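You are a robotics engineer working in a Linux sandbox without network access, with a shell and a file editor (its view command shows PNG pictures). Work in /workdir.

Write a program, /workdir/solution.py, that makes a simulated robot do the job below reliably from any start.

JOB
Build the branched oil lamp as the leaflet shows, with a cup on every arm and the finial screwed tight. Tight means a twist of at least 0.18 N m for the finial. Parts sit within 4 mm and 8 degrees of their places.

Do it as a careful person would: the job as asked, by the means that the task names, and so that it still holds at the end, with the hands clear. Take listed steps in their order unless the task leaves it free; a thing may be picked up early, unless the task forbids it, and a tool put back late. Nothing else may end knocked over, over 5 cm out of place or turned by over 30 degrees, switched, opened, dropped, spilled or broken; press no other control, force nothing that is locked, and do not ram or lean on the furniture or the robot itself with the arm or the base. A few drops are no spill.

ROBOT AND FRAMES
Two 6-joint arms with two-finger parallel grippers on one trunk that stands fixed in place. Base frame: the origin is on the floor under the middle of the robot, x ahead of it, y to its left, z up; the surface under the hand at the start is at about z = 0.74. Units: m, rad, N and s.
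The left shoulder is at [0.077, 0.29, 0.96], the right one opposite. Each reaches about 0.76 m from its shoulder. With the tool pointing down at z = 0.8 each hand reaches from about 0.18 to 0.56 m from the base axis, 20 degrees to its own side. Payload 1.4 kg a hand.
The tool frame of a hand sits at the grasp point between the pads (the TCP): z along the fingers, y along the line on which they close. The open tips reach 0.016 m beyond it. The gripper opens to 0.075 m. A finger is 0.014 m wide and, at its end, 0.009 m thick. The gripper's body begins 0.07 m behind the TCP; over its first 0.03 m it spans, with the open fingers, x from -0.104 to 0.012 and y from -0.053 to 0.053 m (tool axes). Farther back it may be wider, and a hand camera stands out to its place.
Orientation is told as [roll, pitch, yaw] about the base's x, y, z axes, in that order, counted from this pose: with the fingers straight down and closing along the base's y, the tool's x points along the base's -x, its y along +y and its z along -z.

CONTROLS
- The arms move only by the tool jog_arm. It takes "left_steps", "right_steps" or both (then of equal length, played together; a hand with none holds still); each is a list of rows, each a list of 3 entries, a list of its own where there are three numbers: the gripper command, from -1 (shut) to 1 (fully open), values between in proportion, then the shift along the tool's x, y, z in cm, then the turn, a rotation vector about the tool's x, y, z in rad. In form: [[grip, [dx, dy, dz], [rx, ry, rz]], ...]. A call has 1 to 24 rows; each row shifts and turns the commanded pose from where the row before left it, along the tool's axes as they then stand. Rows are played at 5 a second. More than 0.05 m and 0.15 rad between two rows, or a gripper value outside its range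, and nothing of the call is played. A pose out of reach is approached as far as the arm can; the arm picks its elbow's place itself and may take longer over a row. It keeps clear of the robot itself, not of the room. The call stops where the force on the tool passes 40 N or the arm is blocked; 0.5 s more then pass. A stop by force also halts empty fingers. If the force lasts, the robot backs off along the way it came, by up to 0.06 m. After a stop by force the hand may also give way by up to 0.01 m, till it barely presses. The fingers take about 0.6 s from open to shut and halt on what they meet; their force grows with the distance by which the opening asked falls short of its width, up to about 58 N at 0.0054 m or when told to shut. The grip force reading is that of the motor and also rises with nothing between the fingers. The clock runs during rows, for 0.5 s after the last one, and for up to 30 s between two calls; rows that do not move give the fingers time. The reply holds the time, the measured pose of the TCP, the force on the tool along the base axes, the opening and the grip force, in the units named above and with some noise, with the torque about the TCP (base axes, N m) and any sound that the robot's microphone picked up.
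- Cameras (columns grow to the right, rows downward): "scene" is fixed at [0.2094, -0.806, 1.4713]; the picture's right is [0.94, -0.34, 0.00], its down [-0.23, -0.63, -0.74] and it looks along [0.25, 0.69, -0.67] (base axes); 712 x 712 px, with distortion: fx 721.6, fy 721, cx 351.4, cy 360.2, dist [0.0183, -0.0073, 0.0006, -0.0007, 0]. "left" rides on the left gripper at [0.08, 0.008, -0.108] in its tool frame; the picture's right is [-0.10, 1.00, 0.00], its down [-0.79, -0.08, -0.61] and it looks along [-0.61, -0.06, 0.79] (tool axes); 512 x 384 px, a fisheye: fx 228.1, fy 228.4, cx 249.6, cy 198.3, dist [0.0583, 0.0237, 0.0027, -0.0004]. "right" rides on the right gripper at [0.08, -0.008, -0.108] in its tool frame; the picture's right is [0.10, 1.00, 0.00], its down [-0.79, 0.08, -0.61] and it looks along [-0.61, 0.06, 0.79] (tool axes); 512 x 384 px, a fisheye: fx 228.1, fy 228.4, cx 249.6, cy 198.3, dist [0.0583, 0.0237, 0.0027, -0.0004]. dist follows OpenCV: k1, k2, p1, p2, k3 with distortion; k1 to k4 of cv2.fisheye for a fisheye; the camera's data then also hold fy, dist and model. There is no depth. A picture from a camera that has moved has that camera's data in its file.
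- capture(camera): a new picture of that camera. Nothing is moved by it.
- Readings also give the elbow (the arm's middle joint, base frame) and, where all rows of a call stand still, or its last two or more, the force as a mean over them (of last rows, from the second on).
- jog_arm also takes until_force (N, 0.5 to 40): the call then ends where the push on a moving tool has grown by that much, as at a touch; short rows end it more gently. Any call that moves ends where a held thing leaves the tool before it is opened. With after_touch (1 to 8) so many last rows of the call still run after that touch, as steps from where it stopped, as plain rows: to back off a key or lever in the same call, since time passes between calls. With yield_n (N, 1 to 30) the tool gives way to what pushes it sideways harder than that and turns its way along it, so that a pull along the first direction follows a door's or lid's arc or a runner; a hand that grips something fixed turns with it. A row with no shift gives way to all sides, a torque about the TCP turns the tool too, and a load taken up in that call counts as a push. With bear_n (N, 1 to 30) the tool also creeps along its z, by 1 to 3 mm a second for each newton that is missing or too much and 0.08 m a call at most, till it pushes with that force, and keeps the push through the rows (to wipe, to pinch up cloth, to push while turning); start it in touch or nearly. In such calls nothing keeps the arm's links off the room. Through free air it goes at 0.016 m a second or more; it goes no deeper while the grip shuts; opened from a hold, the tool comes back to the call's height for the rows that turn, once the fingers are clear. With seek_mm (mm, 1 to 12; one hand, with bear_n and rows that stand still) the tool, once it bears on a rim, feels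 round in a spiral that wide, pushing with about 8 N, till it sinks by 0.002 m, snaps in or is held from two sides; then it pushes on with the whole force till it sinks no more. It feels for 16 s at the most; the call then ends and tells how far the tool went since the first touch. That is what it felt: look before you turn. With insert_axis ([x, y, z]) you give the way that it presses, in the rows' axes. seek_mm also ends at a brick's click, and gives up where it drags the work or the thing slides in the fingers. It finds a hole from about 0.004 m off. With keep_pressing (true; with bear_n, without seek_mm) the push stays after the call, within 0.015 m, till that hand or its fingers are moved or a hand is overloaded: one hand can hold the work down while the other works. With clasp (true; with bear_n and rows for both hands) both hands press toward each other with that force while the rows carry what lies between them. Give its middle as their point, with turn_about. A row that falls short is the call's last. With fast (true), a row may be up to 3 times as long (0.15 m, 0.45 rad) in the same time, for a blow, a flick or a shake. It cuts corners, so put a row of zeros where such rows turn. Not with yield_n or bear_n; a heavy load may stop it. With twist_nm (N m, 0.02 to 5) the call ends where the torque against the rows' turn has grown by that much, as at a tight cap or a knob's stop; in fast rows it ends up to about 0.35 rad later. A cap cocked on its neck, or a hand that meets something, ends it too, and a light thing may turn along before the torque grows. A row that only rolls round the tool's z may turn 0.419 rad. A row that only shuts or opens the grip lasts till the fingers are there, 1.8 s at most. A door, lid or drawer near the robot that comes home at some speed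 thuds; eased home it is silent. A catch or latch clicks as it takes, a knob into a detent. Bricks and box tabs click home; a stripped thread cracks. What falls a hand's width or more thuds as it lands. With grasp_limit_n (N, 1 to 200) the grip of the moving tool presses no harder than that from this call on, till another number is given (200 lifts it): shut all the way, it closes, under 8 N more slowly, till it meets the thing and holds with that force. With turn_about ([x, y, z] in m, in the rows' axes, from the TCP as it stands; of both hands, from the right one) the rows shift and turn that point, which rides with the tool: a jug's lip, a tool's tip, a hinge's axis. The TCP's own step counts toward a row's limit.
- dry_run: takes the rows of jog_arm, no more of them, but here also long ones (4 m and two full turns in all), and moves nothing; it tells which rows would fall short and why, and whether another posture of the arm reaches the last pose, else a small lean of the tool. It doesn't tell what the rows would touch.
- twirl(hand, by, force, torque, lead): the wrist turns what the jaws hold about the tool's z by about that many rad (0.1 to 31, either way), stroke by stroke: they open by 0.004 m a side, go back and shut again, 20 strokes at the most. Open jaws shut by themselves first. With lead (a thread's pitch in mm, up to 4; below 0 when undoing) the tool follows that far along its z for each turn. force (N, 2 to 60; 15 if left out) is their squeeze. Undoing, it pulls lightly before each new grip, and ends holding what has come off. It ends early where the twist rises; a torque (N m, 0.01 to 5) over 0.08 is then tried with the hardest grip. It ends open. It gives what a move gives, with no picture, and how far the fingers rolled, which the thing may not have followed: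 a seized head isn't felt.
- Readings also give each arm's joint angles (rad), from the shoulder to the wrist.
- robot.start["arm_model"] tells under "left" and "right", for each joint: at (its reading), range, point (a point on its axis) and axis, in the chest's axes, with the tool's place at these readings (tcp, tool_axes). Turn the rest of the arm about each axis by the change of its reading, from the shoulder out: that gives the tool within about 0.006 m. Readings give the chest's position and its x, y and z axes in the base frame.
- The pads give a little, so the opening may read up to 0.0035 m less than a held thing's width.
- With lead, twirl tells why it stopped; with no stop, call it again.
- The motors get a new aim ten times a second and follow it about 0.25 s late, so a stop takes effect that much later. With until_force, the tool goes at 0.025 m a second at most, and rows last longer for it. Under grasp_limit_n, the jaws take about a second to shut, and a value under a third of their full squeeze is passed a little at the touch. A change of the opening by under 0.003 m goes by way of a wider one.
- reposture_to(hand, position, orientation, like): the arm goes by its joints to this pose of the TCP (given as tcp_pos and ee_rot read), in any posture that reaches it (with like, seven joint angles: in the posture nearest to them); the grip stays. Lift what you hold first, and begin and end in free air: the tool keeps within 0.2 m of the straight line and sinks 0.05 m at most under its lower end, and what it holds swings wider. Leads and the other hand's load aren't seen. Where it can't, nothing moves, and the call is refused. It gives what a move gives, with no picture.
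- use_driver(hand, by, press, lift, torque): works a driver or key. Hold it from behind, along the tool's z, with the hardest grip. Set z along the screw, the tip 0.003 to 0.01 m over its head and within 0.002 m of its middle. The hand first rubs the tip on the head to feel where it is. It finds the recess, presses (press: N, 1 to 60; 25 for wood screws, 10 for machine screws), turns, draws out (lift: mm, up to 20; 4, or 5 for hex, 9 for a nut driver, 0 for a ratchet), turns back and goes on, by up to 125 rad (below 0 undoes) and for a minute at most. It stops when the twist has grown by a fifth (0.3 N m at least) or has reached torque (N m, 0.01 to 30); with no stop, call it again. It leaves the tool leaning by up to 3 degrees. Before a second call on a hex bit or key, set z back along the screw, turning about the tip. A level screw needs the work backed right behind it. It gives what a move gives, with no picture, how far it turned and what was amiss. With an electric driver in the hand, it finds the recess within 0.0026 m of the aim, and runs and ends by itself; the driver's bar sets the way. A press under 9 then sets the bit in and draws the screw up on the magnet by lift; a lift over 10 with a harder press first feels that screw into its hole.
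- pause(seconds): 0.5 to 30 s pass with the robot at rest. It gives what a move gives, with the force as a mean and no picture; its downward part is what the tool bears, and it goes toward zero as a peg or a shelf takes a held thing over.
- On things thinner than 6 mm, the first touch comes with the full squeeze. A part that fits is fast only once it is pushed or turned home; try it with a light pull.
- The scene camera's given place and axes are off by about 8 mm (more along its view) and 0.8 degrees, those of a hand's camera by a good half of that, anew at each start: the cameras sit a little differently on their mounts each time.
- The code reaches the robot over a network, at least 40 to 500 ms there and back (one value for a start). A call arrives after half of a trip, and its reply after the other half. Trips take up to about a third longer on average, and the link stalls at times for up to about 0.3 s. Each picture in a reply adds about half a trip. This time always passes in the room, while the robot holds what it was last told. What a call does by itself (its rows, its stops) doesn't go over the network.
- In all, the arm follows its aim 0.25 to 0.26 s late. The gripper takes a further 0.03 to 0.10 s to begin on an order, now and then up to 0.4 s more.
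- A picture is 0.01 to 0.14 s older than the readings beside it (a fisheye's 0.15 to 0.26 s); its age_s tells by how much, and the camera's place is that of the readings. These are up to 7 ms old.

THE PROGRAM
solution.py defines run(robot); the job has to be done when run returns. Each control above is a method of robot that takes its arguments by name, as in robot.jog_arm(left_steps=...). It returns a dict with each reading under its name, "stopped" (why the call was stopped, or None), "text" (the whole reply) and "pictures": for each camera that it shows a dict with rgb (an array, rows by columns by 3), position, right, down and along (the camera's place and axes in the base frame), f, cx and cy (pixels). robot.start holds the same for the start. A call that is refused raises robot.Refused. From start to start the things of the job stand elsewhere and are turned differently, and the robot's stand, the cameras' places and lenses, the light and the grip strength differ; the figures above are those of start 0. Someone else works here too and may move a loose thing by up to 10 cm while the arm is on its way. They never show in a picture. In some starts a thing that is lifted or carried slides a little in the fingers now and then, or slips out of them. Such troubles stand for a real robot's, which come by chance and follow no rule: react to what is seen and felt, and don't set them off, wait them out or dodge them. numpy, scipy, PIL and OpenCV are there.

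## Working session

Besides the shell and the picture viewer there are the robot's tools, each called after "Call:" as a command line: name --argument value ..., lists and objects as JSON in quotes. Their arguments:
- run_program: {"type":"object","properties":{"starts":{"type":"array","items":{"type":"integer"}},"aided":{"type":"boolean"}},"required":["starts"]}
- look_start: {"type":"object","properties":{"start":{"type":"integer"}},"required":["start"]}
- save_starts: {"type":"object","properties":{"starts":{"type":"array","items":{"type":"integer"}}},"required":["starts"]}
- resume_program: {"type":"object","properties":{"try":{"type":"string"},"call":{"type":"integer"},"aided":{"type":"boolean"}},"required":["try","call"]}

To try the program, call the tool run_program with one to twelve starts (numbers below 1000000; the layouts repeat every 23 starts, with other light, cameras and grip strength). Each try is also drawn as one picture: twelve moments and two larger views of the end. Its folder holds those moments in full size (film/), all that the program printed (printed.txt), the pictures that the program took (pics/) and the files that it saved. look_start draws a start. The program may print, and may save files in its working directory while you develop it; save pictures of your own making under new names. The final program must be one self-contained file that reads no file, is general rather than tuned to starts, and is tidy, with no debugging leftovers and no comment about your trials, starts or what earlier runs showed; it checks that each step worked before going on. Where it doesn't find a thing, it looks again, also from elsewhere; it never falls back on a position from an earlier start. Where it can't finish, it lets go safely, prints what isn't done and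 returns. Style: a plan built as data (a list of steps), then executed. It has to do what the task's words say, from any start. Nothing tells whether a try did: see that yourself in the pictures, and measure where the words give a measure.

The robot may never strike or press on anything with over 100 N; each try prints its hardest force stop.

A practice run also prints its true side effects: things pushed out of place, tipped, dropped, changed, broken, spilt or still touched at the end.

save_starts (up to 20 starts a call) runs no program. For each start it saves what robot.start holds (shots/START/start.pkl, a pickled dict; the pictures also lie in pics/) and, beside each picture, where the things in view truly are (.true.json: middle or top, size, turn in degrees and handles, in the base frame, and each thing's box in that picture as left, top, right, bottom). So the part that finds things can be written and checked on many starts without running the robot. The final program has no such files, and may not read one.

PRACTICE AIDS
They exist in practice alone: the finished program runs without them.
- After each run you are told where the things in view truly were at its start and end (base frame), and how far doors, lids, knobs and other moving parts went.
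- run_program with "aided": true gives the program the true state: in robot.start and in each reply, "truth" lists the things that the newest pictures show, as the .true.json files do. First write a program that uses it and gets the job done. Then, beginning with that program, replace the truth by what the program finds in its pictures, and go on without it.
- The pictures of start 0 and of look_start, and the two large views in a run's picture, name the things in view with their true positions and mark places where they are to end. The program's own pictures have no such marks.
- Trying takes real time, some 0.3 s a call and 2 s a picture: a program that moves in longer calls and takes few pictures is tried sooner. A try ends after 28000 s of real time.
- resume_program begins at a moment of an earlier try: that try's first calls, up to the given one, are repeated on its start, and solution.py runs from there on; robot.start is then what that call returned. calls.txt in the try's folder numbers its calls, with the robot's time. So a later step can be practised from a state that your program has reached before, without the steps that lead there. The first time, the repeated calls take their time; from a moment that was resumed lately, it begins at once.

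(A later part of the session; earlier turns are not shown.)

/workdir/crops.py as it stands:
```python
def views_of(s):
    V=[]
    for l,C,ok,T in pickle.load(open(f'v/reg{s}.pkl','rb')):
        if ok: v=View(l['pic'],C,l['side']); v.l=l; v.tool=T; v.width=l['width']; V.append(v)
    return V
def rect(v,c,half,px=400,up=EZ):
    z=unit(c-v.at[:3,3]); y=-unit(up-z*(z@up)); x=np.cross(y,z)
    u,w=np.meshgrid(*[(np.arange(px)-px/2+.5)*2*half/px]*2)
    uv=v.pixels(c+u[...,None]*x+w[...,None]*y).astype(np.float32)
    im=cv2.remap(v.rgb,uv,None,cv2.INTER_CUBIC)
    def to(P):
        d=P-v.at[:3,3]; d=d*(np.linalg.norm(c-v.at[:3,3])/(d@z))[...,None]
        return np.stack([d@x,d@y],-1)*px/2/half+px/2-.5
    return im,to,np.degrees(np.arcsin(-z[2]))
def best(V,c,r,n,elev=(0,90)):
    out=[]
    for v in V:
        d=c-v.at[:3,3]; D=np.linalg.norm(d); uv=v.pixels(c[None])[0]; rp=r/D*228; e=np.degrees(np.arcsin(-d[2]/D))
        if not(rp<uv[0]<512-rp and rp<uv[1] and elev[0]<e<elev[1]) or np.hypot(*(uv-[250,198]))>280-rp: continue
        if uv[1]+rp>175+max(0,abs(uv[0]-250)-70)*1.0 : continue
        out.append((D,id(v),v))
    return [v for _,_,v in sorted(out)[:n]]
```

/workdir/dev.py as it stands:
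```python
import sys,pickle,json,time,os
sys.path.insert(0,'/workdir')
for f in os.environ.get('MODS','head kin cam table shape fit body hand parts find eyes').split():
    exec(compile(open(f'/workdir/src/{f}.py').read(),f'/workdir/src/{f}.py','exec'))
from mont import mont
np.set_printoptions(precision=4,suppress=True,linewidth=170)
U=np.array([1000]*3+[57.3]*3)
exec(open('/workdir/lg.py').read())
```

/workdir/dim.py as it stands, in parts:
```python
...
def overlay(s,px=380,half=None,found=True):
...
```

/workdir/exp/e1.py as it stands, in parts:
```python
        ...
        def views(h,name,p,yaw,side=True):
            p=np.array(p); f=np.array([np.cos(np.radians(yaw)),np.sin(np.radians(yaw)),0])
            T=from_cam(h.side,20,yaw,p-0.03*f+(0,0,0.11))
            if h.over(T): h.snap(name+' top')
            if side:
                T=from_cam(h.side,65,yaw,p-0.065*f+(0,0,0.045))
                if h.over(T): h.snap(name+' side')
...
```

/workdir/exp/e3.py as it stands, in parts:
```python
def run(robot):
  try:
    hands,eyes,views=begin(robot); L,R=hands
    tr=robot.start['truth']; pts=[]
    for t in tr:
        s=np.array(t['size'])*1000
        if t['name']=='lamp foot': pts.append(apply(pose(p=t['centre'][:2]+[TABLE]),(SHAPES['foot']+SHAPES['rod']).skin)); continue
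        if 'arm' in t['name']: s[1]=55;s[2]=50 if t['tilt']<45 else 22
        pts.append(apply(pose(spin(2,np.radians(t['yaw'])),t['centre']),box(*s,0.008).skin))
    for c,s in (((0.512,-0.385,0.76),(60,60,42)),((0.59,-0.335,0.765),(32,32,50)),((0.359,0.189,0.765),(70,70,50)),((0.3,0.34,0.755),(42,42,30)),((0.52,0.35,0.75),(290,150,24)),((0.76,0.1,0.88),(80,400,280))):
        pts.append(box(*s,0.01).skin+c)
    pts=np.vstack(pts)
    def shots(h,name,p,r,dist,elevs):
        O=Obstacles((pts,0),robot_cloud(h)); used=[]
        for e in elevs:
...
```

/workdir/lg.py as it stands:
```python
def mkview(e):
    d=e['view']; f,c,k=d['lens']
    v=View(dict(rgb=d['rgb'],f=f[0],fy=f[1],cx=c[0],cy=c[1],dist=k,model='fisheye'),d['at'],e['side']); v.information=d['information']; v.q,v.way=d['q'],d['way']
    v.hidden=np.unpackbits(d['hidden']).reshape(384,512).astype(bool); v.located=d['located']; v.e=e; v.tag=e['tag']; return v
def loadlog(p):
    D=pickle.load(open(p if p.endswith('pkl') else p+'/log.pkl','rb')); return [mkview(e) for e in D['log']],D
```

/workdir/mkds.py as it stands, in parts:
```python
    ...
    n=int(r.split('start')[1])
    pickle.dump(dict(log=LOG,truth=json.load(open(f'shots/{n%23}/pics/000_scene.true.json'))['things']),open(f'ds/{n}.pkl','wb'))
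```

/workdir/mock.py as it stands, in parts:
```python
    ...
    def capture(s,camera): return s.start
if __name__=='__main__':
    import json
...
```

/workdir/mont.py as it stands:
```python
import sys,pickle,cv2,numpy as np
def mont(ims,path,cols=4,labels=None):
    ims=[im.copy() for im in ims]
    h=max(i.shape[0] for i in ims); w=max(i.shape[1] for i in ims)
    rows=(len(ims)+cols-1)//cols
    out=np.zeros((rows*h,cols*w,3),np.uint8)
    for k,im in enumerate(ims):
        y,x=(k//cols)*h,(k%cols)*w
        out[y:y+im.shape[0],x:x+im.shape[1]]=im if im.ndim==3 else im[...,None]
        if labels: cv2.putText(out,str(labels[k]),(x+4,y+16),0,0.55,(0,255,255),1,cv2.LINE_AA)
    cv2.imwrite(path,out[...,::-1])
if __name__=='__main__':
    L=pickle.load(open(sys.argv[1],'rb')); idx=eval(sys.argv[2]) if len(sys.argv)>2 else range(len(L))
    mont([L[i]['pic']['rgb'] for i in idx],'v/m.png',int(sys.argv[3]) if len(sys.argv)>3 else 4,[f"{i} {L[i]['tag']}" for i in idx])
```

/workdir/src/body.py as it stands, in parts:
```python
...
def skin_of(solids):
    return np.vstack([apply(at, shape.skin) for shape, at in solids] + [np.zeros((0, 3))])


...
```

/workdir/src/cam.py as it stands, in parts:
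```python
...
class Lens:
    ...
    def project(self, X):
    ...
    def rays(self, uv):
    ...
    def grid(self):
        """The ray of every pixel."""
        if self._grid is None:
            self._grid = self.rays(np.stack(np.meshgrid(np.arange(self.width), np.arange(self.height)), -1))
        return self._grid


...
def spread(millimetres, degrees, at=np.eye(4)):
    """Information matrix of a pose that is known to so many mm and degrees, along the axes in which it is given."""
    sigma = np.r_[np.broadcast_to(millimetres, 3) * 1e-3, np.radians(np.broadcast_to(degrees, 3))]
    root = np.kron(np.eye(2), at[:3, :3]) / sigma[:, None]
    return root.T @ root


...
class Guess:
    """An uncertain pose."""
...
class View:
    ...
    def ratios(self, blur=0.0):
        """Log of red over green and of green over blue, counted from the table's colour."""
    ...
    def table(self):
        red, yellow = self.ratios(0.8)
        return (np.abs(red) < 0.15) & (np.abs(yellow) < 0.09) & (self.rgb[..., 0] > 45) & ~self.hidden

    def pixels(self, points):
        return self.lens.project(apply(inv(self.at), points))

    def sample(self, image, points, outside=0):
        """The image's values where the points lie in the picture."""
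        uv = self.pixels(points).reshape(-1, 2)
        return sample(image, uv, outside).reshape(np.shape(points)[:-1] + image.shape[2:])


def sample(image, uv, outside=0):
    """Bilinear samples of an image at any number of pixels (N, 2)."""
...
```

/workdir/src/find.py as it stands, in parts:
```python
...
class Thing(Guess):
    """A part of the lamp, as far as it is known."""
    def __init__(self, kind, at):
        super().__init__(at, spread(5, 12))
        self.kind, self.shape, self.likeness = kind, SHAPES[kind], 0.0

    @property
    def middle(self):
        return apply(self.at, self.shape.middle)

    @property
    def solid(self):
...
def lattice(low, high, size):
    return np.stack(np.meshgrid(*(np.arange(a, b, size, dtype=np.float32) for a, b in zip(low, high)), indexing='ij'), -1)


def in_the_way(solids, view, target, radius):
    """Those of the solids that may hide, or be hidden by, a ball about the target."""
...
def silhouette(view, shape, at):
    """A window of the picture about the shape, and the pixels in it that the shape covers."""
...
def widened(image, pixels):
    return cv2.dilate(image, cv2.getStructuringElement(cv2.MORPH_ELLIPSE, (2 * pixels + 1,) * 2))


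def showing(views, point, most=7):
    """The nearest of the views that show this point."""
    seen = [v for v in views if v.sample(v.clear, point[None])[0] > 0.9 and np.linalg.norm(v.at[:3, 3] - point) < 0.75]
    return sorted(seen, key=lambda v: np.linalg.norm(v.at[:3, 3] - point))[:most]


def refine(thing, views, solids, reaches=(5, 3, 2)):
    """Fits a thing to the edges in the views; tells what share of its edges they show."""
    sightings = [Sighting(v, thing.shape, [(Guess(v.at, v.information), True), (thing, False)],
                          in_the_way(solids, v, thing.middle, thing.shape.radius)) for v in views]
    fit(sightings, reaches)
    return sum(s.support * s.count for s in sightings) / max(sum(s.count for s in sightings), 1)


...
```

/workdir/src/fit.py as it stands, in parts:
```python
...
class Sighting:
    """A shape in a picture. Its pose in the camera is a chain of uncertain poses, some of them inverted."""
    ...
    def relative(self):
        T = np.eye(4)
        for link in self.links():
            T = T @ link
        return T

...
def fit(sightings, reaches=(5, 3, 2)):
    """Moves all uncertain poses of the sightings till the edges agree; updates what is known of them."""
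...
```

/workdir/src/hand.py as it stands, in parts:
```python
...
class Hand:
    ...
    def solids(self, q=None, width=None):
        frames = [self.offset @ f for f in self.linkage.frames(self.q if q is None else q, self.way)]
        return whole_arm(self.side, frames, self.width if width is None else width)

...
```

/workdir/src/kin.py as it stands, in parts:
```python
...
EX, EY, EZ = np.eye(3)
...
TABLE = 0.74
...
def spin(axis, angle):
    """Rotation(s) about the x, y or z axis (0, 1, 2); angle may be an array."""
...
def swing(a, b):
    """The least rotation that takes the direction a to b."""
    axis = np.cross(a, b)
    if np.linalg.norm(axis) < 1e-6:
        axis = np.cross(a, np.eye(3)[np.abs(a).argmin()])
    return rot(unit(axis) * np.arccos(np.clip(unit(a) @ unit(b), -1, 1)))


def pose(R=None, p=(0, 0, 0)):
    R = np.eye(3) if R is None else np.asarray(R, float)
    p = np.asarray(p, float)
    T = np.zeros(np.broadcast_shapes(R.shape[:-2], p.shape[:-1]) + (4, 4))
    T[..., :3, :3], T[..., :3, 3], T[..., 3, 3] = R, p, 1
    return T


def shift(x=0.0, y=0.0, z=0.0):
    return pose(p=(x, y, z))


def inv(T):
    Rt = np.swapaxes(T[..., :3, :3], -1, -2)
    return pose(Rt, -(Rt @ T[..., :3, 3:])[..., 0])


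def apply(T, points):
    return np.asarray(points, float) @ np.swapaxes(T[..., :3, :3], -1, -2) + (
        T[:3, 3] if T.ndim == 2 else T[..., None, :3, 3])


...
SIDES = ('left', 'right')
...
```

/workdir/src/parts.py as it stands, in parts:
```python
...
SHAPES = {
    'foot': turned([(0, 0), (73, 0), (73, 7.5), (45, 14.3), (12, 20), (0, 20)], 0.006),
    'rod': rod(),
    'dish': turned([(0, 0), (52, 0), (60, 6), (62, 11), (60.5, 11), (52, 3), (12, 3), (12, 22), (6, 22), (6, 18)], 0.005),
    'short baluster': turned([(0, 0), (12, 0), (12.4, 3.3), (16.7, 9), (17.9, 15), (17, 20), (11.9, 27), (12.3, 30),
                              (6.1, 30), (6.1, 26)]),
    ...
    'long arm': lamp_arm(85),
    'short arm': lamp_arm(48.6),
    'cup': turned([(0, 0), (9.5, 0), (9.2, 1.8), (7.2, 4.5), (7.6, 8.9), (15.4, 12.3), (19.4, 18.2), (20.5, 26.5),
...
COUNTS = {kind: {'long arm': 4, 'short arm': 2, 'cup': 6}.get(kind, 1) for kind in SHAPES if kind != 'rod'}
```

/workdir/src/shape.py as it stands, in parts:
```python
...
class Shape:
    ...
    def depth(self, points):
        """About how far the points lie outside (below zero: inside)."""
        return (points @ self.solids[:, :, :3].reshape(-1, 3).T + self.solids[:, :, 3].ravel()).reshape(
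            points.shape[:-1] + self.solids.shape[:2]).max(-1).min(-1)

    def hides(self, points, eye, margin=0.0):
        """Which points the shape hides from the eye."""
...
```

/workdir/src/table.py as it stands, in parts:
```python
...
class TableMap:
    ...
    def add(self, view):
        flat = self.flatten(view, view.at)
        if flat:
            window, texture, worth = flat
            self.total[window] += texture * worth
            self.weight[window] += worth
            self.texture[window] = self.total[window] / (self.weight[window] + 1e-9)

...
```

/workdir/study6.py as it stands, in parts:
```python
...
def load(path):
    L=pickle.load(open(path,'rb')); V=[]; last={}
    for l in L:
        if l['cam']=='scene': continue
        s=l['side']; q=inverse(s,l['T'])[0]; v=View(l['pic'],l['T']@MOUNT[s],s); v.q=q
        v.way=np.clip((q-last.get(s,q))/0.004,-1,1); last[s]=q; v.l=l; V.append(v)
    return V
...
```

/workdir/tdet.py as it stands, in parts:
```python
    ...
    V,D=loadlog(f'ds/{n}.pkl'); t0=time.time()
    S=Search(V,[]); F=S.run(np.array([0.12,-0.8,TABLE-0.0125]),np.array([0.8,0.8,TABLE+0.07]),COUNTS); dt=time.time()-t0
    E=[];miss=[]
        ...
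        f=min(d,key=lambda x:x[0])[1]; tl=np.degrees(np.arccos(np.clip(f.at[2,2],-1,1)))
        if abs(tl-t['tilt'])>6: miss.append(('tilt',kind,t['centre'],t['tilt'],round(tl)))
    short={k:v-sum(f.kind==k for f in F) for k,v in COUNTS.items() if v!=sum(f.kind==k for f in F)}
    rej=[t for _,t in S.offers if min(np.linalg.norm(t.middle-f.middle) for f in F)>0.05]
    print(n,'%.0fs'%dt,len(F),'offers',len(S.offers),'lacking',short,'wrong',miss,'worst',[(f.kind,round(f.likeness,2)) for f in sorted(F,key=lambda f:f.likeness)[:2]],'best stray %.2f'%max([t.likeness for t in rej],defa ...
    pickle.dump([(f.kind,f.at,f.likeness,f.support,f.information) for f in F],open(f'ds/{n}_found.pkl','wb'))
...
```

```bash
cd /workdir; for n in 35 36 37 38 39 40 41 42 43 44 45 50; do cp runs/009_start$n/log.pkl ds/$n.pkl; echo -n "$n: $(tail -1 runs/009_start$n/out.txt | cut -d' ' -f3-); "; done; echo
python3 - <<'EOF'
s=open('src/find.py').read()
a=s.index("def refine("); 
s=s[:a]+'''def sightings_of(thing, views, solids):
    return [Sighting(v, thing.shape, [(Guess(v.at, v.information), True), (thing, False)],
                     in_the_way(solids, v, thing.middle, thing.shape.radius)) for v in views]


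def likeness(sightings, taken=None):
    """How well fitted sightings show their shape: new brass inside its outline, none round it, and its edges."""
    inside, around, edges = np.zeros((3, 2))
    for s in sightings:
        if s.count:
            at, across = s.view.lens.project(apply(s.relative(), s.shape.edges[s.index[s.rim], 0])), s.across[s.rim]
            size = s.view.lens.f[0] / np.linalg.norm(apply(s.relative(), s.shape.middle))
            inner, outer, weight = at - max(0.0015 * size, 1) * across, at + max(0.003 * size, 3) * across, s.share[s.rim]
            free = [1 - sample(taken[s.view], uv) if taken else 1 for uv in (inner, outer)]
            inside += (weight * free[0]) @ sample(s.view.evidence, inner), (weight * (1 + free[0]) / 2).sum()
            around += (weight * free[1]) @ np.maximum(sample(s.view.evidence, outer), 0), (weight * free[1]).sum()
            edges += s.support * s.share.sum(), s.share.sum()
    inside, around, edges = (total / (weight + 3) for total, weight in (inside, around, edges))
    return ((1 + inside) / 2 - around) * np.sqrt(edges)


class Search:
    """Finds parts where the views agree on brass that no known thing accounts for."""
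    CELL, LIKELY = 0.0025, 0.52

    def __init__(self, views, known, fixtures):
        self.views, self.solids, self.rng = views, list(fixtures), np.random.default_rng(len(views))
        self.taken = {view: np.zeros(view.hidden.shape, np.uint8) for view in views}
        for solid in known:
            self.account(*solid)

    def account(self, shape, at):
        self.solids.append((shape, at))
        for view in self.views:
            window, covered = silhouette(view, shape, at)
            if covered.size:
                self.taken[view][window] |= widened(covered, 2)

    def agreement(self, points, slack):
        """From zero to one: how well the views agree on new brass at the points, give or take some pixels."""
        against, support, alive = np.zeros(len(points)), np.zeros(len(points)), np.arange(len(points))
        for view in self.views:
            uv = view.pixels(points[alive])
            seen = sample(widened(view.evidence, slack) if slack else view.evidence, uv)
            weight = np.minimum(0.15 / ((points[alive] - view.at[:3, 3]) ** 2).sum(1), 1) ** 1.5
            against[alive] += weight * np.maximum(-seen, 0)
            support[alive] += np.sqrt(weight) * np.maximum(seen, 0) * (1 - sample(self.taken[view], uv))
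            alive = alive[against[alive] < 3.5]
        return np.exp(-against * 5 / (support + 2.5)) * np.clip(support - 0.9, 0, 1)

    def lumps(self, grid):
        """The lumps of new brass on a coarse grid: the corner and the finer cells' agreement of each."""
        layers = np.array_split(grid, 1 + grid.size // 200000, 2)
        coarse = np.dstack([self.agreement(layer.reshape(-1, 3), 2).reshape(layer.shape[:3]) for layer in layers])
        labels = ndimage.label(coarse > 0.4, np.ones((3, 3, 3)))[0]
        for k, box in enumerate(ndimage.find_objects(labels)):
            if (labels[box] == k + 1).sum() > 12:
                mine = ndimage.binary_dilation(np.pad(labels[box] == k + 1, 2), np.ones((3, 3, 3)))
                mine, corner = np.kron(mine, np.ones((2, 2, 2), bool)), grid[box][0, 0, 0] - 4.5 * self.CELL
                cells = np.zeros(mine.shape, np.float32)
                cells[mine] = self.agreement(corner + np.argwhere(mine) * self.CELL, 0)
                if (cells > 0.5).sum() > 60:
                    yield corner, cells

    def match(self, kind, standing, corner, cells):
        """How well a part fits a lump at best, either standing on the table or in any way, and in which pose."""
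        shape, rng, full = SHAPES[kind], self.rng, np.argwhere(cells > 0.5) * self.CELL + corner
        inner, outer = shape.probes
        probes = (np.vstack([inner, outer]) - shape.middle).astype(np.float32) / self.CELL
        weights = np.r_[np.full(len(inner), 1 / len(inner)), np.full(len(outer), -0.6 / len(outer))].astype(np.float32)

        def worth(R, p):
            at = (R.reshape(-1, 3).astype(np.float32) @ probes.T).reshape(len(R), 3, -1)
            at += ((p - corner) / self.CELL + 0.5)[..., None]
            return cells.ravel()[np.ravel_multi_index(at.astype(int).transpose(1, 0, 2), cells.shape, mode='clip')] @ weights

        n = 300 if standing else int(40000 * min(shape.radius, 0.1) * (3 if 'arm' in kind else 1))
        rests = np.array([np.eye(3)] + ([] if standing else [swing(down, -EZ) for down in shape.rests]))
        rest = rng.integers(0, len(rests), n)
        R = spin(2, rng.uniform(0, 2 * np.pi, n)) @ rests[rest]
        p = full[rng.integers(0, len(full), n)] - (R @ probes[rng.integers(0, len(inner), n), :, None])[..., 0] * self.CELL
        lying = np.s_[:n if standing else n // 2]
        p[lying, 2] = TABLE - (rests[:, 2] @ (shape.skin - shape.middle).T).min(1)[rest[lying]]
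        for size, kept in ((0.004, 40), (0.003, 25), (0.002, 12), (0.0015, 6), (0.001, 3)):
            best = np.argsort(-worth(R, p))[:kept // 3 if standing else kept]
            R, p, n = np.repeat(R[best], 20, 0), np.repeat(p[best], 20, 0), 20 * len(best)
            change = rng.normal(0, size, (n, 6)) * (np.arange(n) % 20 > 0)[:, None]
            change[::1 if standing else 2, 2:5] = 0
            R, p = Rotation.from_rotvec(change[:, 3:] / shape.radius).as_matrix() @ R, p + change[:, :3]
        scores = worth(R, p)
        return scores.max(), pose(R[scores.argmax()], p[scores.argmax()]) @ shift(*-shape.middle)

    def offers(self, corner, cells, kinds):
        """The things that a lump may be, fitted to the pictures."""
        extent = np.linalg.norm(np.ptp(np.argwhere(cells > 0.5), axis=0)) * self.CELL
        kinds, things = [kind for kind in kinds if SHAPES[kind].radius < 0.9 * extent], []
        for usual in (True, False):
            if max((thing.likeness for thing in things), default=0) > 0.72:
                break
            matches = [(*self.match(kind, usual and 'arm' not in kind, corner, cells), kind) for kind in kinds]
            matches.sort(key=lambda match: -match[0])
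            for score, at, kind in matches[:3]:
                if score > max(0.25, matches[0][0] - 0.2):
                    thing = Thing(kind, at)
                    sightings = sightings_of(thing, showing(self.views, thing.middle), self.solids)
                    fit(sightings)
                    thing.likeness = likeness(sightings, self.taken) - (0 if thing.standing or 'arm' in kind else 0.08)
                    things.append(thing)
        return things

    def run(self, low, high, wanted):
        """Finds up to the wanted numbers of each kind in a box of space, the likeliest things first."""
        wanted, found, offers = dict(wanted), [], []
        grids = [lattice(low, high, 2 * self.CELL)]
        while grids and any(wanted.values()):
            kinds = [kind for kind in wanted if wanted[kind]]
            for corner, cells in [lump for grid in grids for lump in self.lumps(grid)]:
                room = np.maximum(corner, low), np.minimum(corner + np.array(cells.shape) * self.CELL, high)
                offers += [(room, thing) for thing in self.offers(corner, cells, kinds)]
            grids, settled = [], set()
            for room, thing in sorted(offers, key=lambda offer: -offer[1].likeness):
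                clash = any((other.shape.depth(apply(inv(other.at) @ thing.at, thing.shape.probes[0])) < 0).mean() > 0.08
                            for other in found if np.linalg.norm(other.middle - thing.middle) < 0.15)
                if id(room) not in settled and wanted[thing.kind] and thing.likeness > self.LIKELY and not clash:
                    settled.add(id(room))
                    wanted[thing.kind] -= 1
                    found.append(thing)
                    self.account(*thing.solid)
                    grids.append(lattice(*room, 2 * self.CELL))
            self.log = getattr(self, 'log', []) + offers
            offers = []
        return found


# ---------------------------------------------------------------- what else is on the table

class Clutter:
    """The table's outline, the rack, and a height map of all that is not bare table."""
    CELL, CORNER, RACK_HEIGHT = 0.003, np.array([0.08, -0.96, TABLE]), 0.02

    def __init__(self, views):
        self.grid = lattice(self.CORNER, (1.04, 0.96, TABLE + 0.001), self.CELL)[:, :, 0]
        tables = [cv2.erode(view.table().astype(np.uint8), np.ones((3, 3), np.uint8)) for view in views]

        def share(images, points, reach=0.8):
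            near = [view.sample(view.clear, points) * (np.linalg.norm(points - view.at[:3, 3], axis=-1) < reach) for view in views]
            return sum(view.sample(image, points) * w for view, image, w in zip(views, images, near)) / (sum(near) + 1e-6)

        bare = share(tables, self.grid) > 0.05
        self.top = self.rectangle(self.largest(bare))
        inside = self.top[0].depth(apply(inv(self.top[1]), self.grid)) < -0.008
        self.bare, taken = bare & inside, ndimage.binary_opening(inside & ~bare, np.ones((2, 2)))
        colours = [view.ratios(0.8) for view in views]
        wood = [((yellow > 0.15) & (view.evidence < 0)).astype(np.uint8) for view, (_, yellow) in zip(views, colours)]
        pale = [((red < -0.25) & (yellow < 0.15)).astype(np.uint8) for red, yellow in colours]
        wood = ndimage.binary_closing(share(wood, self.grid + self.RACK_HEIGHT * EZ, 0.6) > 0.5, np.ones((5, 5))) & inside
        wood = self.largest(ndimage.binary_opening(wood, np.ones((7, 7))))
        self.rack = [self.rectangle(wood, 0, self.RACK_HEIGHT)] if wood.sum() * self.CELL ** 2 > 0.01 else []
        self.height, rising = np.zeros(bare.shape), taken.copy()
        for z in np.arange(0.01, 0.3, 0.01):
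            self.height[rising] = z
            rising[rising] = share(tables, self.grid[rising] + z * EZ) < 0.05
        leaflet = self.largest(taken & ndimage.binary_closing(share(pale, self.grid) > 0.5, np.ones((9, 9))))
        slope = np.cumsum(ndimage.binary_dilation(leaflet, np.ones((3, 15))), 0) * self.CELL * 1.9
        self.height = np.where(leaflet, np.minimum(slope, 0.3), self.height)
        for solid in self.rack:
            self.erase(*solid)

    @staticmethod
    def largest(mask):
        labels, n = ndimage.label(mask)
        return labels == 1 + np.bincount(labels.ravel())[1:].argmax() if n else mask

    def rectangle(self, mask, low=-0.5, high=0.5):
        """The box, between two heights over the table, that just covers a mask's cells."""
        middle, sides, angle = cv2.minAreaRect(self.grid[mask][:, :2].copy())
        shape = box(*(1000 * (np.array(sides) + self.CELL)), (1000 * low, 1000 * high), min(sides) / 25)
        return shape, pose(spin(2, np.radians(angle)), np.r_[middle, TABLE])

    def erase(self, shape, at):
        """Takes what a known thing accounts for out of the height map."""
        cells = ((apply(at, shape.skin) - self.CORNER)[:, :2] / self.CELL).round().astype(np.int32)
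        covered = cv2.fillConvexPoly(np.zeros(self.height.shape, np.uint8), cv2.convexHull(cells[:, ::-1].copy()), 1)
        self.height[(widened(covered, 3) > 0) & (self.height < 0.15)] = 0

    def cloud(self):
        """Points on the height map, on the rack and on the wall behind the table."""
        height = self.height * ndimage.binary_opening(self.height > 0, np.ones((3, 3)))
        height = np.maximum(height, 0.2 * ndimage.binary_dilation(
            ndimage.binary_opening(height > 0, np.ones((9, 9))) & (self.grid[..., 0] > self.grid[self.bare][:, 0].max() - 0.16)
            & (height < 0.15), np.ones((9, 9))))
        height = ndimage.maximum_filter(height, 2)[::2, ::2]
        lowest = ndimage.minimum_filter(height, 3)
        points = [self.grid[::2, ::2][(height > 0) & (height - d > lowest - 0.004)] + np.outer(height[(height > 0) & (height - d > lowest - 0.004)] - d, EZ)
                  for d in np.arange(0, 0.3, 0.008)]
        wall = lattice((self.grid[self.bare][:, 0].max(), -0.9, TABLE), (self.grid[self.bare][:, 0].max() + 0.001, 0.9, 1.4), 0.03)
        return np.vstack(points + [wall.reshape(-1, 3), skin_of(self.rack)])
'''
s=s.replace('''        super().__init__(at, spread(5, 12))
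        self.kind, self.shape, self.likeness = kind, SHAPES[kind], 0.0
''','''        super().__init__(at, spread(5, 12))
        self.kind, self.shape, self.likeness = kind, SHAPES[kind], 0.0
        rise = self.middle[2] - self.shape.middle[2] - TABLE
        self.standing = 'arm' not in kind and at[2, 2] > 0.9 and abs(rise) < 0.007
        if self.standing:
            self.at = pose(swing(at[:3, 2], EZ) @ at[:3, :3], self.middle - (self.shape.middle[2] + rise) * EZ)
            self.information = spread((5, 5, 0.3), (0.2, 0.2, 15))
''')
open('src/find.py','w').write(s)
s=open('tdet.py').read()
s=s.replace("S=Search(V,[]); F=S.run(np.array([0.12,-0.8,TABLE-0.0125]),np.array([0.8,0.8,TABLE+0.07]),COUNTS); dt=time.time()-t0",
"C=Clutter(V); tc=time.time()-t0; S=Search(V,[],C.rack); F=S.run(np.array([0.12,-0.8,TABLE-0.0125]),np.array([0.8,0.8,TABLE+0.07]),COUNTS); dt=time.time()-t0\n    for f in F: C.erase(*f.solid)\n    pickle.dump((C.height.astype(np.float32),C.cloud(),[(np.ptp(s.skin,axis=0),a) for s,a in C.rack]),open(f'ds/{n}_clutter.pkl','wb'))")
s=s.replace("S.offers","S.log").replace("'%.0fs'%dt","'%.0f/%.0fs'%(tc,dt)").replace("round(f.likeness,2)","round(float(f.likeness),2)").replace("if abs(tl-t['tilt'])>6","if abs(tl-t['tilt'])>10")
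open('tdet.py','w').write(s)
EOF
export OMP_NUM_THREADS=1; (python3 tdet.py 35 36 37 38 39 40 > v/a.txt 2>&1 &  python3 tdet.py 41 42 43 44 45 50 > v/b.txt 2>&1; wait); cat v/a.txt v/b.txt | cut -c1-330
```

```text
35: 24 24; 36: 24 24; 37: 24 24; 38: 24 24; 39: 24 24; 40: 24 24; 41: 24 24; 42: 22 24; 43: 24 24; 44: 24 24; 45: 24 24; 50: 24 24; 
35 7/31s 17 offers 113 lacking {'dish': 1, 'long arm': 1, 'bowl': 1} wrong [('dish', [0.635, -0.428, 0.751], 0), ('long arm', [0.313, 0.275, 0.769], 2)] worst [('cross hub', 0.52), ('foot', 0.56)] best stray 0.43
Traceback (most recent call last):
  File "/workdir/tdet.py", line 29, in <module>
    pickle.dump([(f.kind,f.at,f.likeness,f.support,f.information) for f in F],open(f'ds/{n}_found.pkl','wb'))
                                         ^^^^^^^^^
AttributeError: 'Thing' object has no attribute 'support'
41 6/31s 18 offers 130 lacking {'dish': 1, 'bowl': 1} wrong [('foot', [0.49, 0.01, 0.849], 0), ('dish', [0.568, -0.17, 0.751], 0), ('long arm', [0.473, 0.515, 0.753], 15), ('cup', [0.395, 0.135, 0.754], 0), ('long arm', [0.44, 0.253, 0.753], 15), ('cup', [0.347, 0.281, 0.754], 0), ('long arm', [0.47, 0.39, 0.769], 2), ('cup', [0
Traceback (most recent call last):
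  File "/workdir/tdet.py", line 29, in <module>
    pickle.dump([(f.kind,f.at,f.likeness,f.support,f.information) for f in F],open(f'ds/{n}_found.pkl','wb'))
                                         ^^^^^^^^^
AttributeError: 'Thing' object has no attribute 'support'
```

```bash
cd /workdir; cat > tdet.py <<'EOF'
exec(open('dev.py').read())
NAMES={'lamp foot':'foot','long lamp arm':'long arm','short lamp arm':'short arm','oil cup':'cup','drip dish':'dish'}
def draw(V,things,path,ks):
    ims=[]
    for k in ks:
        v=V[k]; im=v.rgb.copy()
        for t in things:
            w,c=silhouette(v,*t.solid)
            if c.size: im[w][(widened(c,1)-c)>0]=(0,255,0)
            uv=v.pixels(t.middle); cv2.putText(im,t.kind[:2]+t.kind.split()[-1][0]+'%d'%(t.likeness*100),(int(uv[0])+8,int(uv[1])-8),0,0.35,(0,255,255),1)
        ims.append(im[:280])
    mont(ims,path,3)
tilt=lambda f: round(float(np.degrees(np.arccos(np.clip(f.at[2,2],-1,1)))))
if __name__=='__main__':
  for n in sys.argv[1:]:
    V,D=loadlog(f'ds/{n}.pkl'); t0=time.time()
    C=Clutter(V); tc=time.time()-t0; S=Search(V,[],C.rack); F=S.run(np.array([0.12,-0.8,TABLE-0.0125]),np.array([0.8,0.8,TABLE+0.07]),COUNTS); dt=time.time()-t0
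    for f in F: C.erase(*f.solid)
    pickle.dump((C.height.astype(np.float32),C.cloud(),[(np.ptp(s.skin,axis=0),a) for s,a in C.rack]),open(f'ds/{n}_clutter.pkl','wb'))
    E=[];miss=[]
    for t in D['truth']:
        kind=NAMES.get(t['name'],t['name']); c=np.array(t['centre'])
        d=[(np.linalg.norm((f.middle-c)[:2]),f) for f in F if f.kind==kind]
        if not d or min(x[0] for x in d)>0.025:
            miss.append((kind,t['centre'][:2],t['tilt'],[(o.kind,round(float(o.likeness),2),tilt(o)) for _,o in S.log if np.linalg.norm((o.middle-c)[:2])<0.03][:3])); continue
        f=min(d,key=lambda x:x[0])[1]; E.append((f.middle-c)[:2])
        if abs(tilt(f)-t['tilt'])>10: miss.append(('tilt',kind,t['centre'][:2],t['tilt'],tilt(f)))
    miss+=[('tilt',f.kind,tilt(f)) for f in F if 'arm' not in f.kind and tilt(f)>5]
    short={k:v-sum(f.kind==k for f in F) for k,v in COUNTS.items() if v!=sum(f.kind==k for f in F)}
    rej=[t for _,t in S.log if min(np.linalg.norm(t.middle-f.middle) for f in F)>0.05]
    print(n,'%.0f/%.0fs'%(tc,dt),len(S.log),'off',(np.median(E,0)*1000).round(),(np.abs(E-np.median(E,0)).max()*1000).round(),short or '',miss or '','worst',[(f.kind,round(float(f.likeness),2)) for f in sorted(F,key=lambda f:f.likeness)[:2]],'stray',[(t.kind,round(float(t.likeness),2),t.middle[:2].round(2).tolist()) for t in sorted(rej,key=lambda t:-t.likeness)[:1]],flush=True)
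    pickle.dump([(f.kind,f.at,f.likeness,f.information) for f in F],open(f'ds/{n}_found.pkl','wb'))
EOF
cat > t1.py <<'EOF'
exec(open('tdet.py').read().split("if __name__")[0]); exec(open('dim.py').read().split("exec(open('crops.py').read())")[1])
V,D=loadlog('ds/35.pkl'); ims=[]
for t in D['truth'][:5]:
    kind=NAMES.get(t['name'],t['name'])
    if kind=='short baluster': continue
    at=pose(spin(2,np.radians(t['yaw'])),t['centre'])@shift(*-SHAPES[kind].middle*(1,1,1))
    if kind=='foot': at[2,3]=TABLE
    th=Thing(kind,at); S=sightings_of(th,showing(V,th.middle),[]); fit(S)
    print(kind,likeness(S),[round(float(s.support),2) for s in S],[round(float(likeness([s])),2) for s in S])
    for s in S[:2]:
        ims.append(overlay(s,260)); k=s.view.rgb; s.view.rgb=np.dstack([(s.view.evidence+1)*127]*3).astype(np.uint8); ims.append(overlay(s,260,found=False)); s.view.rgb=k
mont(ims,'v/m.png',4)
EOF
export OMP_NUM_THREADS=1; python3 t1.py & python3 tdet.py 41; wait
```

```text
foot 0.568656560853329 [0.86, 0.68, 0.9, 0.72, 0.97, 0.82, 0.95] [0.36, 0.5, 0.65, 0.57, 0.62, 0.43, 0.64]
dish 0.3205980958750279 [0.89, 0.81, 0.81, 0.84, 0.77, 0.67, 0.65] [0.18, 0.28, 0.34, 0.34, 0.36, 0.38, 0.37]
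cross hub 0.5226482474202917 [0.84, 0.84, 0.8, 0.82, 0.88, 0.84, 0.72] [0.47, 0.53, 0.56, 0.55, 0.47, 0.46, 0.5]
long arm 0.6137367913583904 [0.73, 0.8, 0.65, 0.88, 0.69, 0.62, 0.6] [0.62, 0.6, 0.63, 0.72, 0.51, 0.55, 0.51]
41 6/30s 130 off [-8. 10.] 14.0 {'dish': 1, 'bowl': 1} [('dish', [0.568, -0.17], 0, []), ('tilt', 'tall baluster', [0.438, -0.439], 0, 179), ('tilt', 'straight hub', [0.442, -0.107], 0, 177), ('tilt', 'straight hub', 177), ('tilt', 'tall baluster', 179)] worst [('long arm', 0.6), ('short arm', 0.61)] stray [('short baluster', 0.51, [0.75, 0.14])]
```

View /workdir/v/m.png

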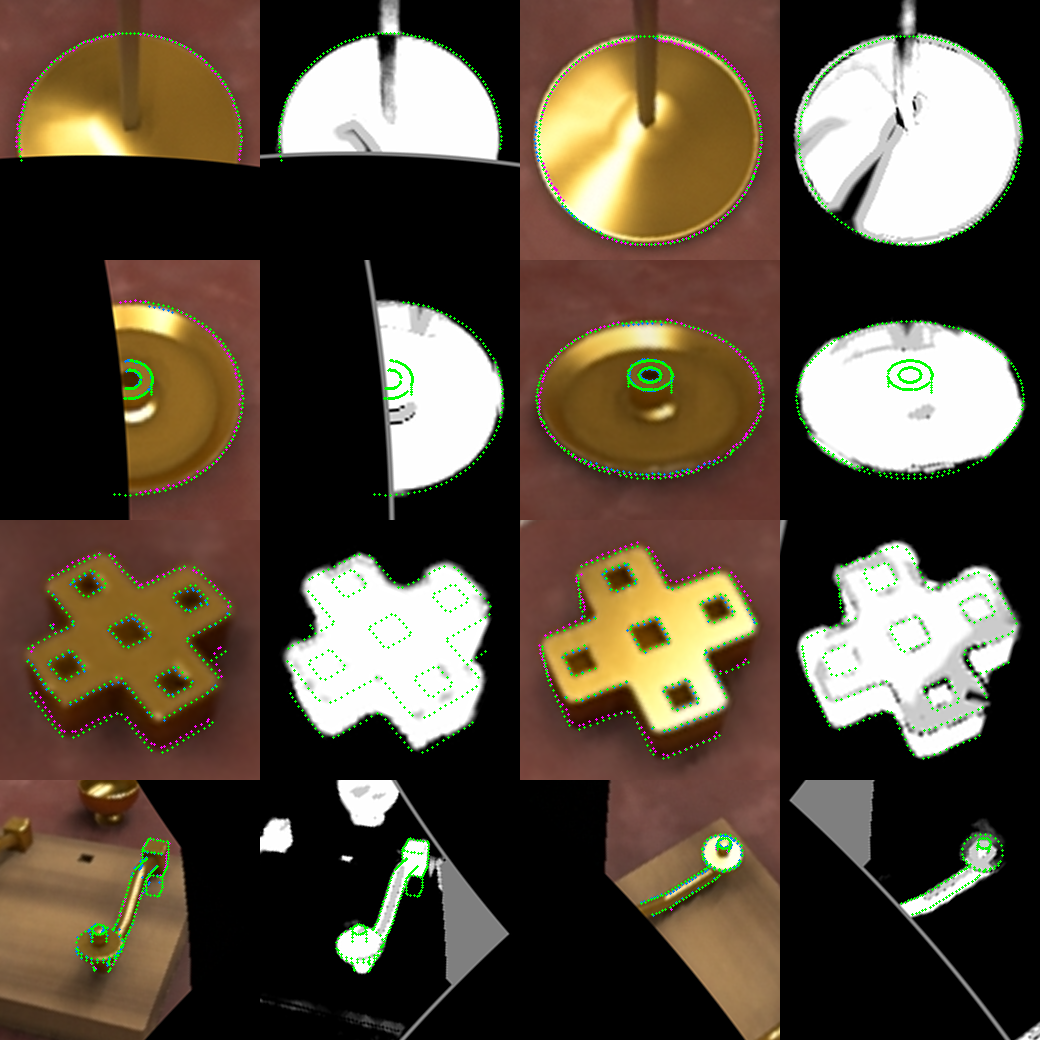

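```bash
cd /workdir; python3 - <<'EOF'
s=open('src/find.py').read()
a=s.index("            at, across = s.view.lens.project(apply(s.relative()"); b=s.index("            free = [1 - sample")
s=s[:a]+'''            T, lens = s.relative(), s.view.lens
            at, across = lens.project(apply(T, s.shape.edges[s.index[s.rim], 0])), s.across[s.rim]
            size = lens.f[0] / np.linalg.norm(apply(T, s.shape.middle))
            inner, outer = at - max(0.0015 * size, 1) * across, at + max(0.003 * size, 3) * across
            weight = s.share[s.rim] * ~s.shape.hides(apply(inv(T), 2 * lens.rays(outer)), inv(T)[:3, 3], 0.001)
'''+s[b:]
a=s.index("def showing"); b=s.index("def sightings_of")
s=s[:a]+'''def showing(views, thing, most=7):
    """Those of the views that show a thing best."""
    points = apply(thing.at, thing.shape.probes[0])
    worth = np.array([v.sample(v.clear, points).mean() ** 2 / np.linalg.norm(v.at[:3, 3] - thing.middle) for v in views])
    return [views[k] for k in np.argsort(-worth)[:most] if worth[k] > 1.2]


'''+s[b:]
s=s.replace("showing(self.views, thing.middle)","showing(self.views, thing)").replace("> 0.72:","> 0.75:")
open('src/find.py','w').write(s)
EOF
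export OMP_NUM_THREADS=1; (python3 tdet.py 35 36 37 38 39 40 23 24 25 26 28 > v/a.txt 2>&1 &  python3 tdet.py 41 42 43 44 45 50 29 30 31 32 33 34 > v/b.txt 2>&1; wait); cat v/a.txt v/b.txt | cut -c1-400 | tr -d "'"
```

```text
35 6/27s 90 off [-0. -1.] 2.0   worst [(foot, 0.61), (long arm, 0.65)] stray [(short baluster, 0.46, [0.7, 0.02])]
36 6/25s 96 off [-2.  4.] 3.0 {foot: 1, dish: 1} [(foot, [0.486, 0.016], 0, [(foot, 0.35, 0)]), (dish, [0.442, -0.294], 0, [])] worst [(long arm, 0.56), (finial, 0.59)] stray [(short baluster, 0.39, [0.79, 0.07])]
37 5/24s 78 off [5. 4.] 6.0   worst [(foot, 0.62), (dish, 0.62)] stray [(short baluster, 0.49, [0.73, -0.04])]
38 6/29s 96 off [-4.  1.] 3.0 {short arm: 1} [(short arm, [0.379, 0.488], 81, [(short arm, 0.36, 98), (short arm, 0.35, 102)])] worst [(finial, 0.67), (dish, 0.68)] stray [(short baluster, 0.46, [0.69, 0.08])]
39 5/23s 82 off [-20.  -1.] 3.0 {long arm: 1} [(short baluster, [0.526, -0.689], 0, [(short baluster, 0.92, 0), (cup, 0.38, 0), (finial, 0.34, 0)]), (long arm, [0.668, 0.277], 81, [(short arm, 0.19, 94), (long arm, 0.41, 96), (short arm, 0.19, 97)])] worst [(dish, 0.56), (foot, 0.61)] stray [(finial, 0.53, [0.68, 0.26])]
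40 5/24s 97 off [ 9. 12.] 11.0 {foot: 1, dish: 1, long arm: 1} [(foot, [0.436, -0.21], 0, []), (dish, [0.499, -0.391], 0, [(dish, 0.44, 0)]), (cross hub, [0.513, -0.574], 0, [(cross hub, 0.68, 0), (cup, 0.22, 0), (short arm, 0.13, 82)]), (long arm, [0.248, 0.062], 21, [(short arm, 0.15, 70), (long arm, 0.23, 172), (finial, 0.12, 128)])] worst [(finial, 0.62), (cross 
23 4/21s 82 off [-2.  1.] 1.0 {foot: 1} [(foot, [0.49, -0.04], 0, [])] worst [(dish, 0.71), (finial, 0.72)] stray [(short baluster, 0.49, [0.76, -0.02])]
24 4/25s 99 off [-7.  2.] 4.0 {foot: 1} [(foot, [0.44, -0.14], 0, [])] worst [(short arm, 0.58), (long arm, 0.64)] stray [(cup, 0.36, [0.71, -0.01])]
25 5/24s 90 off [ 1. -6.] 8.0 {dish: 1, long arm: 1} [(dish, [0.554, -0.332], 0, []), (long arm, [0.203, 0.229], 21, [(short arm, 0.33, 175), (long arm, 0.27, 15), (long arm, 0.3, 178)])] worst [(foot, 0.68), (long arm, 0.7)] stray [(finial, 0.36, [0.69, 0.13])]
26 4/20s 82 off [  4. -15.] 20.0 {dish: 1} [(dish, [0.586, -0.287], 0, []), (cross hub, [0.485, -0.563], 0, [(cross hub, 0.8, 0)]), (cup, [0.655, -0.086], 0, [(cup, 0.9, 0), (short baluster, 0.59, 0), (short arm, 0.18, 82)]), (long arm, [0.659, 0.008], 90, [(long arm, 0.76, 87)]), (straight hub, [0.617, -0.458], 0, [(straight hub, 0.92, 0)]), (cup, [0.654, 0.329], 0, [(c
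28 4/22s 88 off [-2.  2.] 1.0 {dish: 1} [(dish, [0.591, -0.283], 0, [(long arm, 0.05, 79)])] worst [(foot, 0.64), (finial, 0.64)] stray [(cup, 0.38, [0.77, 0.22])]
41 6/26s 92 off [-8. 10.] 14.0 {dish: 1} [(dish, [0.568, -0.17], 0, [])] worst [(long arm, 0.65), (short arm, 0.68)] stray [(short baluster, 0.49, [0.76, 0.14])]
42 5/23s 89 off [5. 4.] 3.0   worst [(foot, 0.58), (short arm, 0.64)] stray [(finial, 0.44, [0.71, -0.04])]
43 5/27s 100 off [-6.  1.] 2.0   worst [(foot, 0.58), (finial, 0.67)] stray [(short baluster, 0.44, [0.77, 0.16])]
44 6/26s 84 off [-0. -0.] 1.0 {dish: 1} [(dish, [0.637, -0.108], 0, [])] worst [(foot, 0.69), (finial, 0.75)] stray [(short baluster, 0.52, [0.77, 0.11])]
45 6/25s 95 off [16. 10.] 9.0 {dish: 1, cross hub: 1, long arm: 3, cup: 1} [(dish, [0.535, -0.304], 0, []), (cross hub, [0.212, -0.166], 0, [(short arm, 0.18, 10), (short baluster, 0.17, 0), (cup, 0.16, 0)]), (long arm, [0.477, 0.187], 81, [(long arm, 0.33, 85), (long arm, 0.32, 89)]), (long arm, [0.198, 0.183], 81, [(long arm, 0.52, 82), (short arm, 0.4, 84), (short
50 5/22s 80 off [ 7. -2.] 8.0   worst [(finial, 0.69), (long arm, 0.71)] stray [(short baluster, 0.51, [0.8, 0.07])]
29 4/22s 90 off [-1. -0.] 6.0 {foot: 1} [(foot, [0.438, -0.133], 0, [])] worst [(dish, 0.63), (finial, 0.66)] stray [(short baluster, 0.41, [0.73, -0.01])]
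30 4/24s 90 off [9. 1.] 4.0 {foot: 1, dish: 1} [(foot, [0.324, -0.118], 0, []), (dish, [0.614, -0.269], 0, [])] worst [(long arm, 0.69), (long arm, 0.71)] stray [(short baluster, 0.48, [0.73, -0.06])]
31 4/25s 98 off [-14.  -2.] 3.0   worst [(dish, 0.52), (long arm, 0.6)] stray [(cup, 0.31, [0.65, 0.13])]
32 4/23s 104 off [-1.  2.] 3.0 {foot: 1, long arm: 1} [(foot, [0.338, -0.194], 0, [(long arm, 0.09, 84)]), (long arm, [0.276, 0.074], 90, [(long arm, 0.5, 82), (short arm, 0.24, 87), (long arm, 0.49, 89)])] worst [(cross hub, 0.53), (dish, 0.62)] stray [(long arm, 0.5, [0.28, 0.07])]
33 4/21s 90 off [ 1. -0.] 5.0   worst [(foot, 0.64), (long arm, 0.68)] stray [(short baluster, 0.4, [0.7, 0.1])]
34 4/22s 90 off [-4. -3.] 5.0 {foot: 1} [(foot, [0.399, -0.139], 0, [])] worst [(dish, 0.63), (short arm, 0.64)] stray [(short baluster, 0.4, [0.77, 0.07])]
```

```bash
cd /workdir; cat > t1.py <<'EOF'
exec(open('tdet.py').read().split("if __name__")[0])
for n in sys.argv[1:]:
    V,D=loadlog(f'ds/{n}.pkl'); F=pickle.load(open(f'ds/{n}_found.pkl','rb')); A=[];B=[]
    for t in D['truth']:
        kind=NAMES.get(t['name'],t['name']); c=np.array(t['centre'])
        d=[apply(f[1],SHAPES[kind].middle) for f in F if f[0]==kind and 'arm' not in kind]
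        if d and min(np.linalg.norm(x-c) for x in d)<0.045: A.append(min(d,key=lambda x:np.linalg.norm(x-c))[:2]@[1,1j]); B.append(c[:2]@[1,1j])
    A,B=np.array(A),np.array(B); m=B.mean(); s=((A-A.mean())*np.conj(B-m)).sum()/(abs(B-m)**2).sum()
    x=V[0].e.get('hands',{}); ex=''
    if x: ex=[(np.degrees(x[k]['numbers'][:6]).round(1).tolist(),(x[k]['numbers'][6:18]*np.r_[U,U]).round(1).tolist()) for k in SIDES] if n in('39','45') else ''
    print(n,'shift',np.round((A.mean()-m)*1000),'scale %.2f%%'%((abs(s)-1)*100),'turn %.2f'%np.degrees(np.angle(s)),'res %.1f'%(abs(A-A.mean()-s*(B-m)).max()*1000),ex)
EOF
python3 t1.py 35 36 37 38 39 40 41 42 43 44 45 50 24 25 26 30 31
```

```text
35 shift (-0-0j) scale -0.27% turn 0.07 res 0.9 
36 shift (-1+5j) scale -0.43% turn 0.30 res 0.7 
37 shift (6+4j) scale -0.08% turn 0.78 res 0.9 
38 shift (-3+2j) scale -0.11% turn 0.42 res 1.0 
39 shift (-21-1j) scale -0.15% turn -0.51 res 0.9 [([0.6, -0.4, -0.3, 3.4, 1.5, 0.3], [-3.6, 0.7, -4.4, -0.0, -0.4, -0.2, -0.5, -0.1, 0.3, -0.7, -0.2, -0.2]), ([-0.4, 0.1, 1.1, 4.6, -1.4, 2.1], [3.6, -0.7, -2.6, -0.6, -1.0, -0.1, -0.2, -4.0, 6.0, -0.4, -0.4, 0.1])]
40 shift (13+12j) scale -0.30% turn 1.07 res 1.5 
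41 shift (-3+11j) scale 0.01% turn 1.33 res 1.2 
42 shift (5+4j) scale -0.13% turn 0.23 res 1.1 
43 shift (-6+1j) scale -0.05% turn 0.07 res 1.4 
44 shift (-0+0j) scale -0.07% turn -0.09 res 0.8 
45 shift (17+11j) scale 0.31% turn 0.72 res 0.9 [([-0.2, -0.0, -0.3, -1.0, 3.1, -1.4], [4.0, 1.0, -0.0, -0.1, -0.7, 0.1, 0.4, -2.0, -2.9, -0.3, -0.3, -0.0]), ([1.3, 0.2, -0.2, -5.4, 1.6, 3.4], [-4.0, -1.0, -1.5, 0.5, -0.8, 0.3, 1.4, 0.1, 3.4, -0.3, -0.2, 0.2])]
50 shift (5-3j) scale 0.33% turn -0.81 res 1.4 
24 shift (-5+3j) scale -0.09% turn 0.50 res 1.0 
25 shift (-1-6j) scale -0.25% turn -0.88 res 1.0 
26 shift (-4-20j) scale 0.15% turn -2.33 res 1.1 
30 shift (9+1j) scale -0.55% turn 0.12 res 1.1 
31 shift (-14-2j) scale 0.30% turn -0.35 res 0.7 
```

```bash
cd /workdir; cat > t1.py <<'EOF'
exec(open('tdet.py').read().split("if __name__")[0]); exec(open('dim.py').read().split("exec(open('crops.py').read())")[1])
ims=[];lab=[]
for n,c in ((23,(0.49,-0.04)),(44,(0.637,-0.108)),(38,(0.379,0.488)),(39,(0.648,0.277)),(40,(0.25,0.07)),(45,(0.49,0.2)),(45,(0.225,-0.16)),(25,(0.203,0.229))):
    V,D=loadlog(f'ds/{n}.pkl'); c=np.r_[c,TABLE]; S=Search(V,[],[])
    L=list(S.lumps(lattice(c-(0.1,0.1,0.0125),c+(0.1,0.1,0.07),0.005)))
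    corner,cells=min(L,key=lambda l:np.linalg.norm((np.argwhere(l[1]>.5)*S.CELL+l[0]-c)[:,:2],axis=1).min())
    m=sorted([(S.match(k,'arm' not in k,corner,cells)[0],k) for k in COUNTS],reverse=True)
    print(n,c[:2],[(k,round(float(s),2)) for s,k in m[:4]],[(k,round(float(s),2)) for s,k in m if k in('foot','dish')])
    top=(cells.max(2)*255).astype(np.uint8); side=(cells.max(0)*255).astype(np.uint8).T[::-1]
    ims.append(cv2.resize(np.vstack([top[::-1],side]),None,fx=2.2,fy=2.2)[:230,:230]); lab.append(n)
    th=Thing('cup',shift(*c))
    v=showing(V,th)[0]; u=v.pixels(c).astype(int); p=np.pad(v.rgb,((60,60),(60,60),(0,0)))
    ims.append(cv2.resize(p[u[1]:u[1]+120,u[0]:u[0]+120],(230,230))); lab.append(len(showing(V,th,24)))
mont(ims,'v/m.png',6,lab)
EOF
python3 t1.py | tr -d "'"
```

```text
23 [ 0.49 -0.04] [(short arm, 0.74), (long arm, 0.71), (finial, 0.64), (foot, 0.64)] [(foot, 0.64), (dish, 0.51)]
44 [ 0.637 -0.108] [(short arm, 0.73), (long arm, 0.69), (dish, 0.67), (cup, 0.66)] [(dish, 0.67), (foot, 0.53)]
38 [0.379 0.488] [(long arm, 0.88), (short arm, 0.78), (finial, 0.43), (straight hub, 0.39)] [(dish, 0.19), (foot, 0.15)]
39 [0.648 0.277] [(short arm, 0.73), (long arm, 0.68), (finial, 0.48), (short baluster, 0.46)] [(dish, 0.14), (foot, 0.11)]
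40 [0.25 0.07] [(short arm, 0.69), (long arm, 0.56), (finial, 0.54), (cup, 0.37)] [(dish, 0.09), (foot, 0.08)]
45 [0.49 0.2 ] [(short arm, 0.69), (long arm, 0.67), (finial, 0.42), (short baluster, 0.35)] [(dish, 0.12), (foot, 0.09)]
45 [ 0.225 -0.16 ] [(short arm, 0.77), (cross hub, 0.74), (short baluster, 0.74), (cup, 0.74)] [(dish, 0.22), (foot, 0.21)]
25 [0.203 0.229] [(short arm, 0.79), (long arm, 0.69), (finial, 0.63), (tall baluster, 0.5)] [(dish, 0.1), (foot, 0.08)]
```

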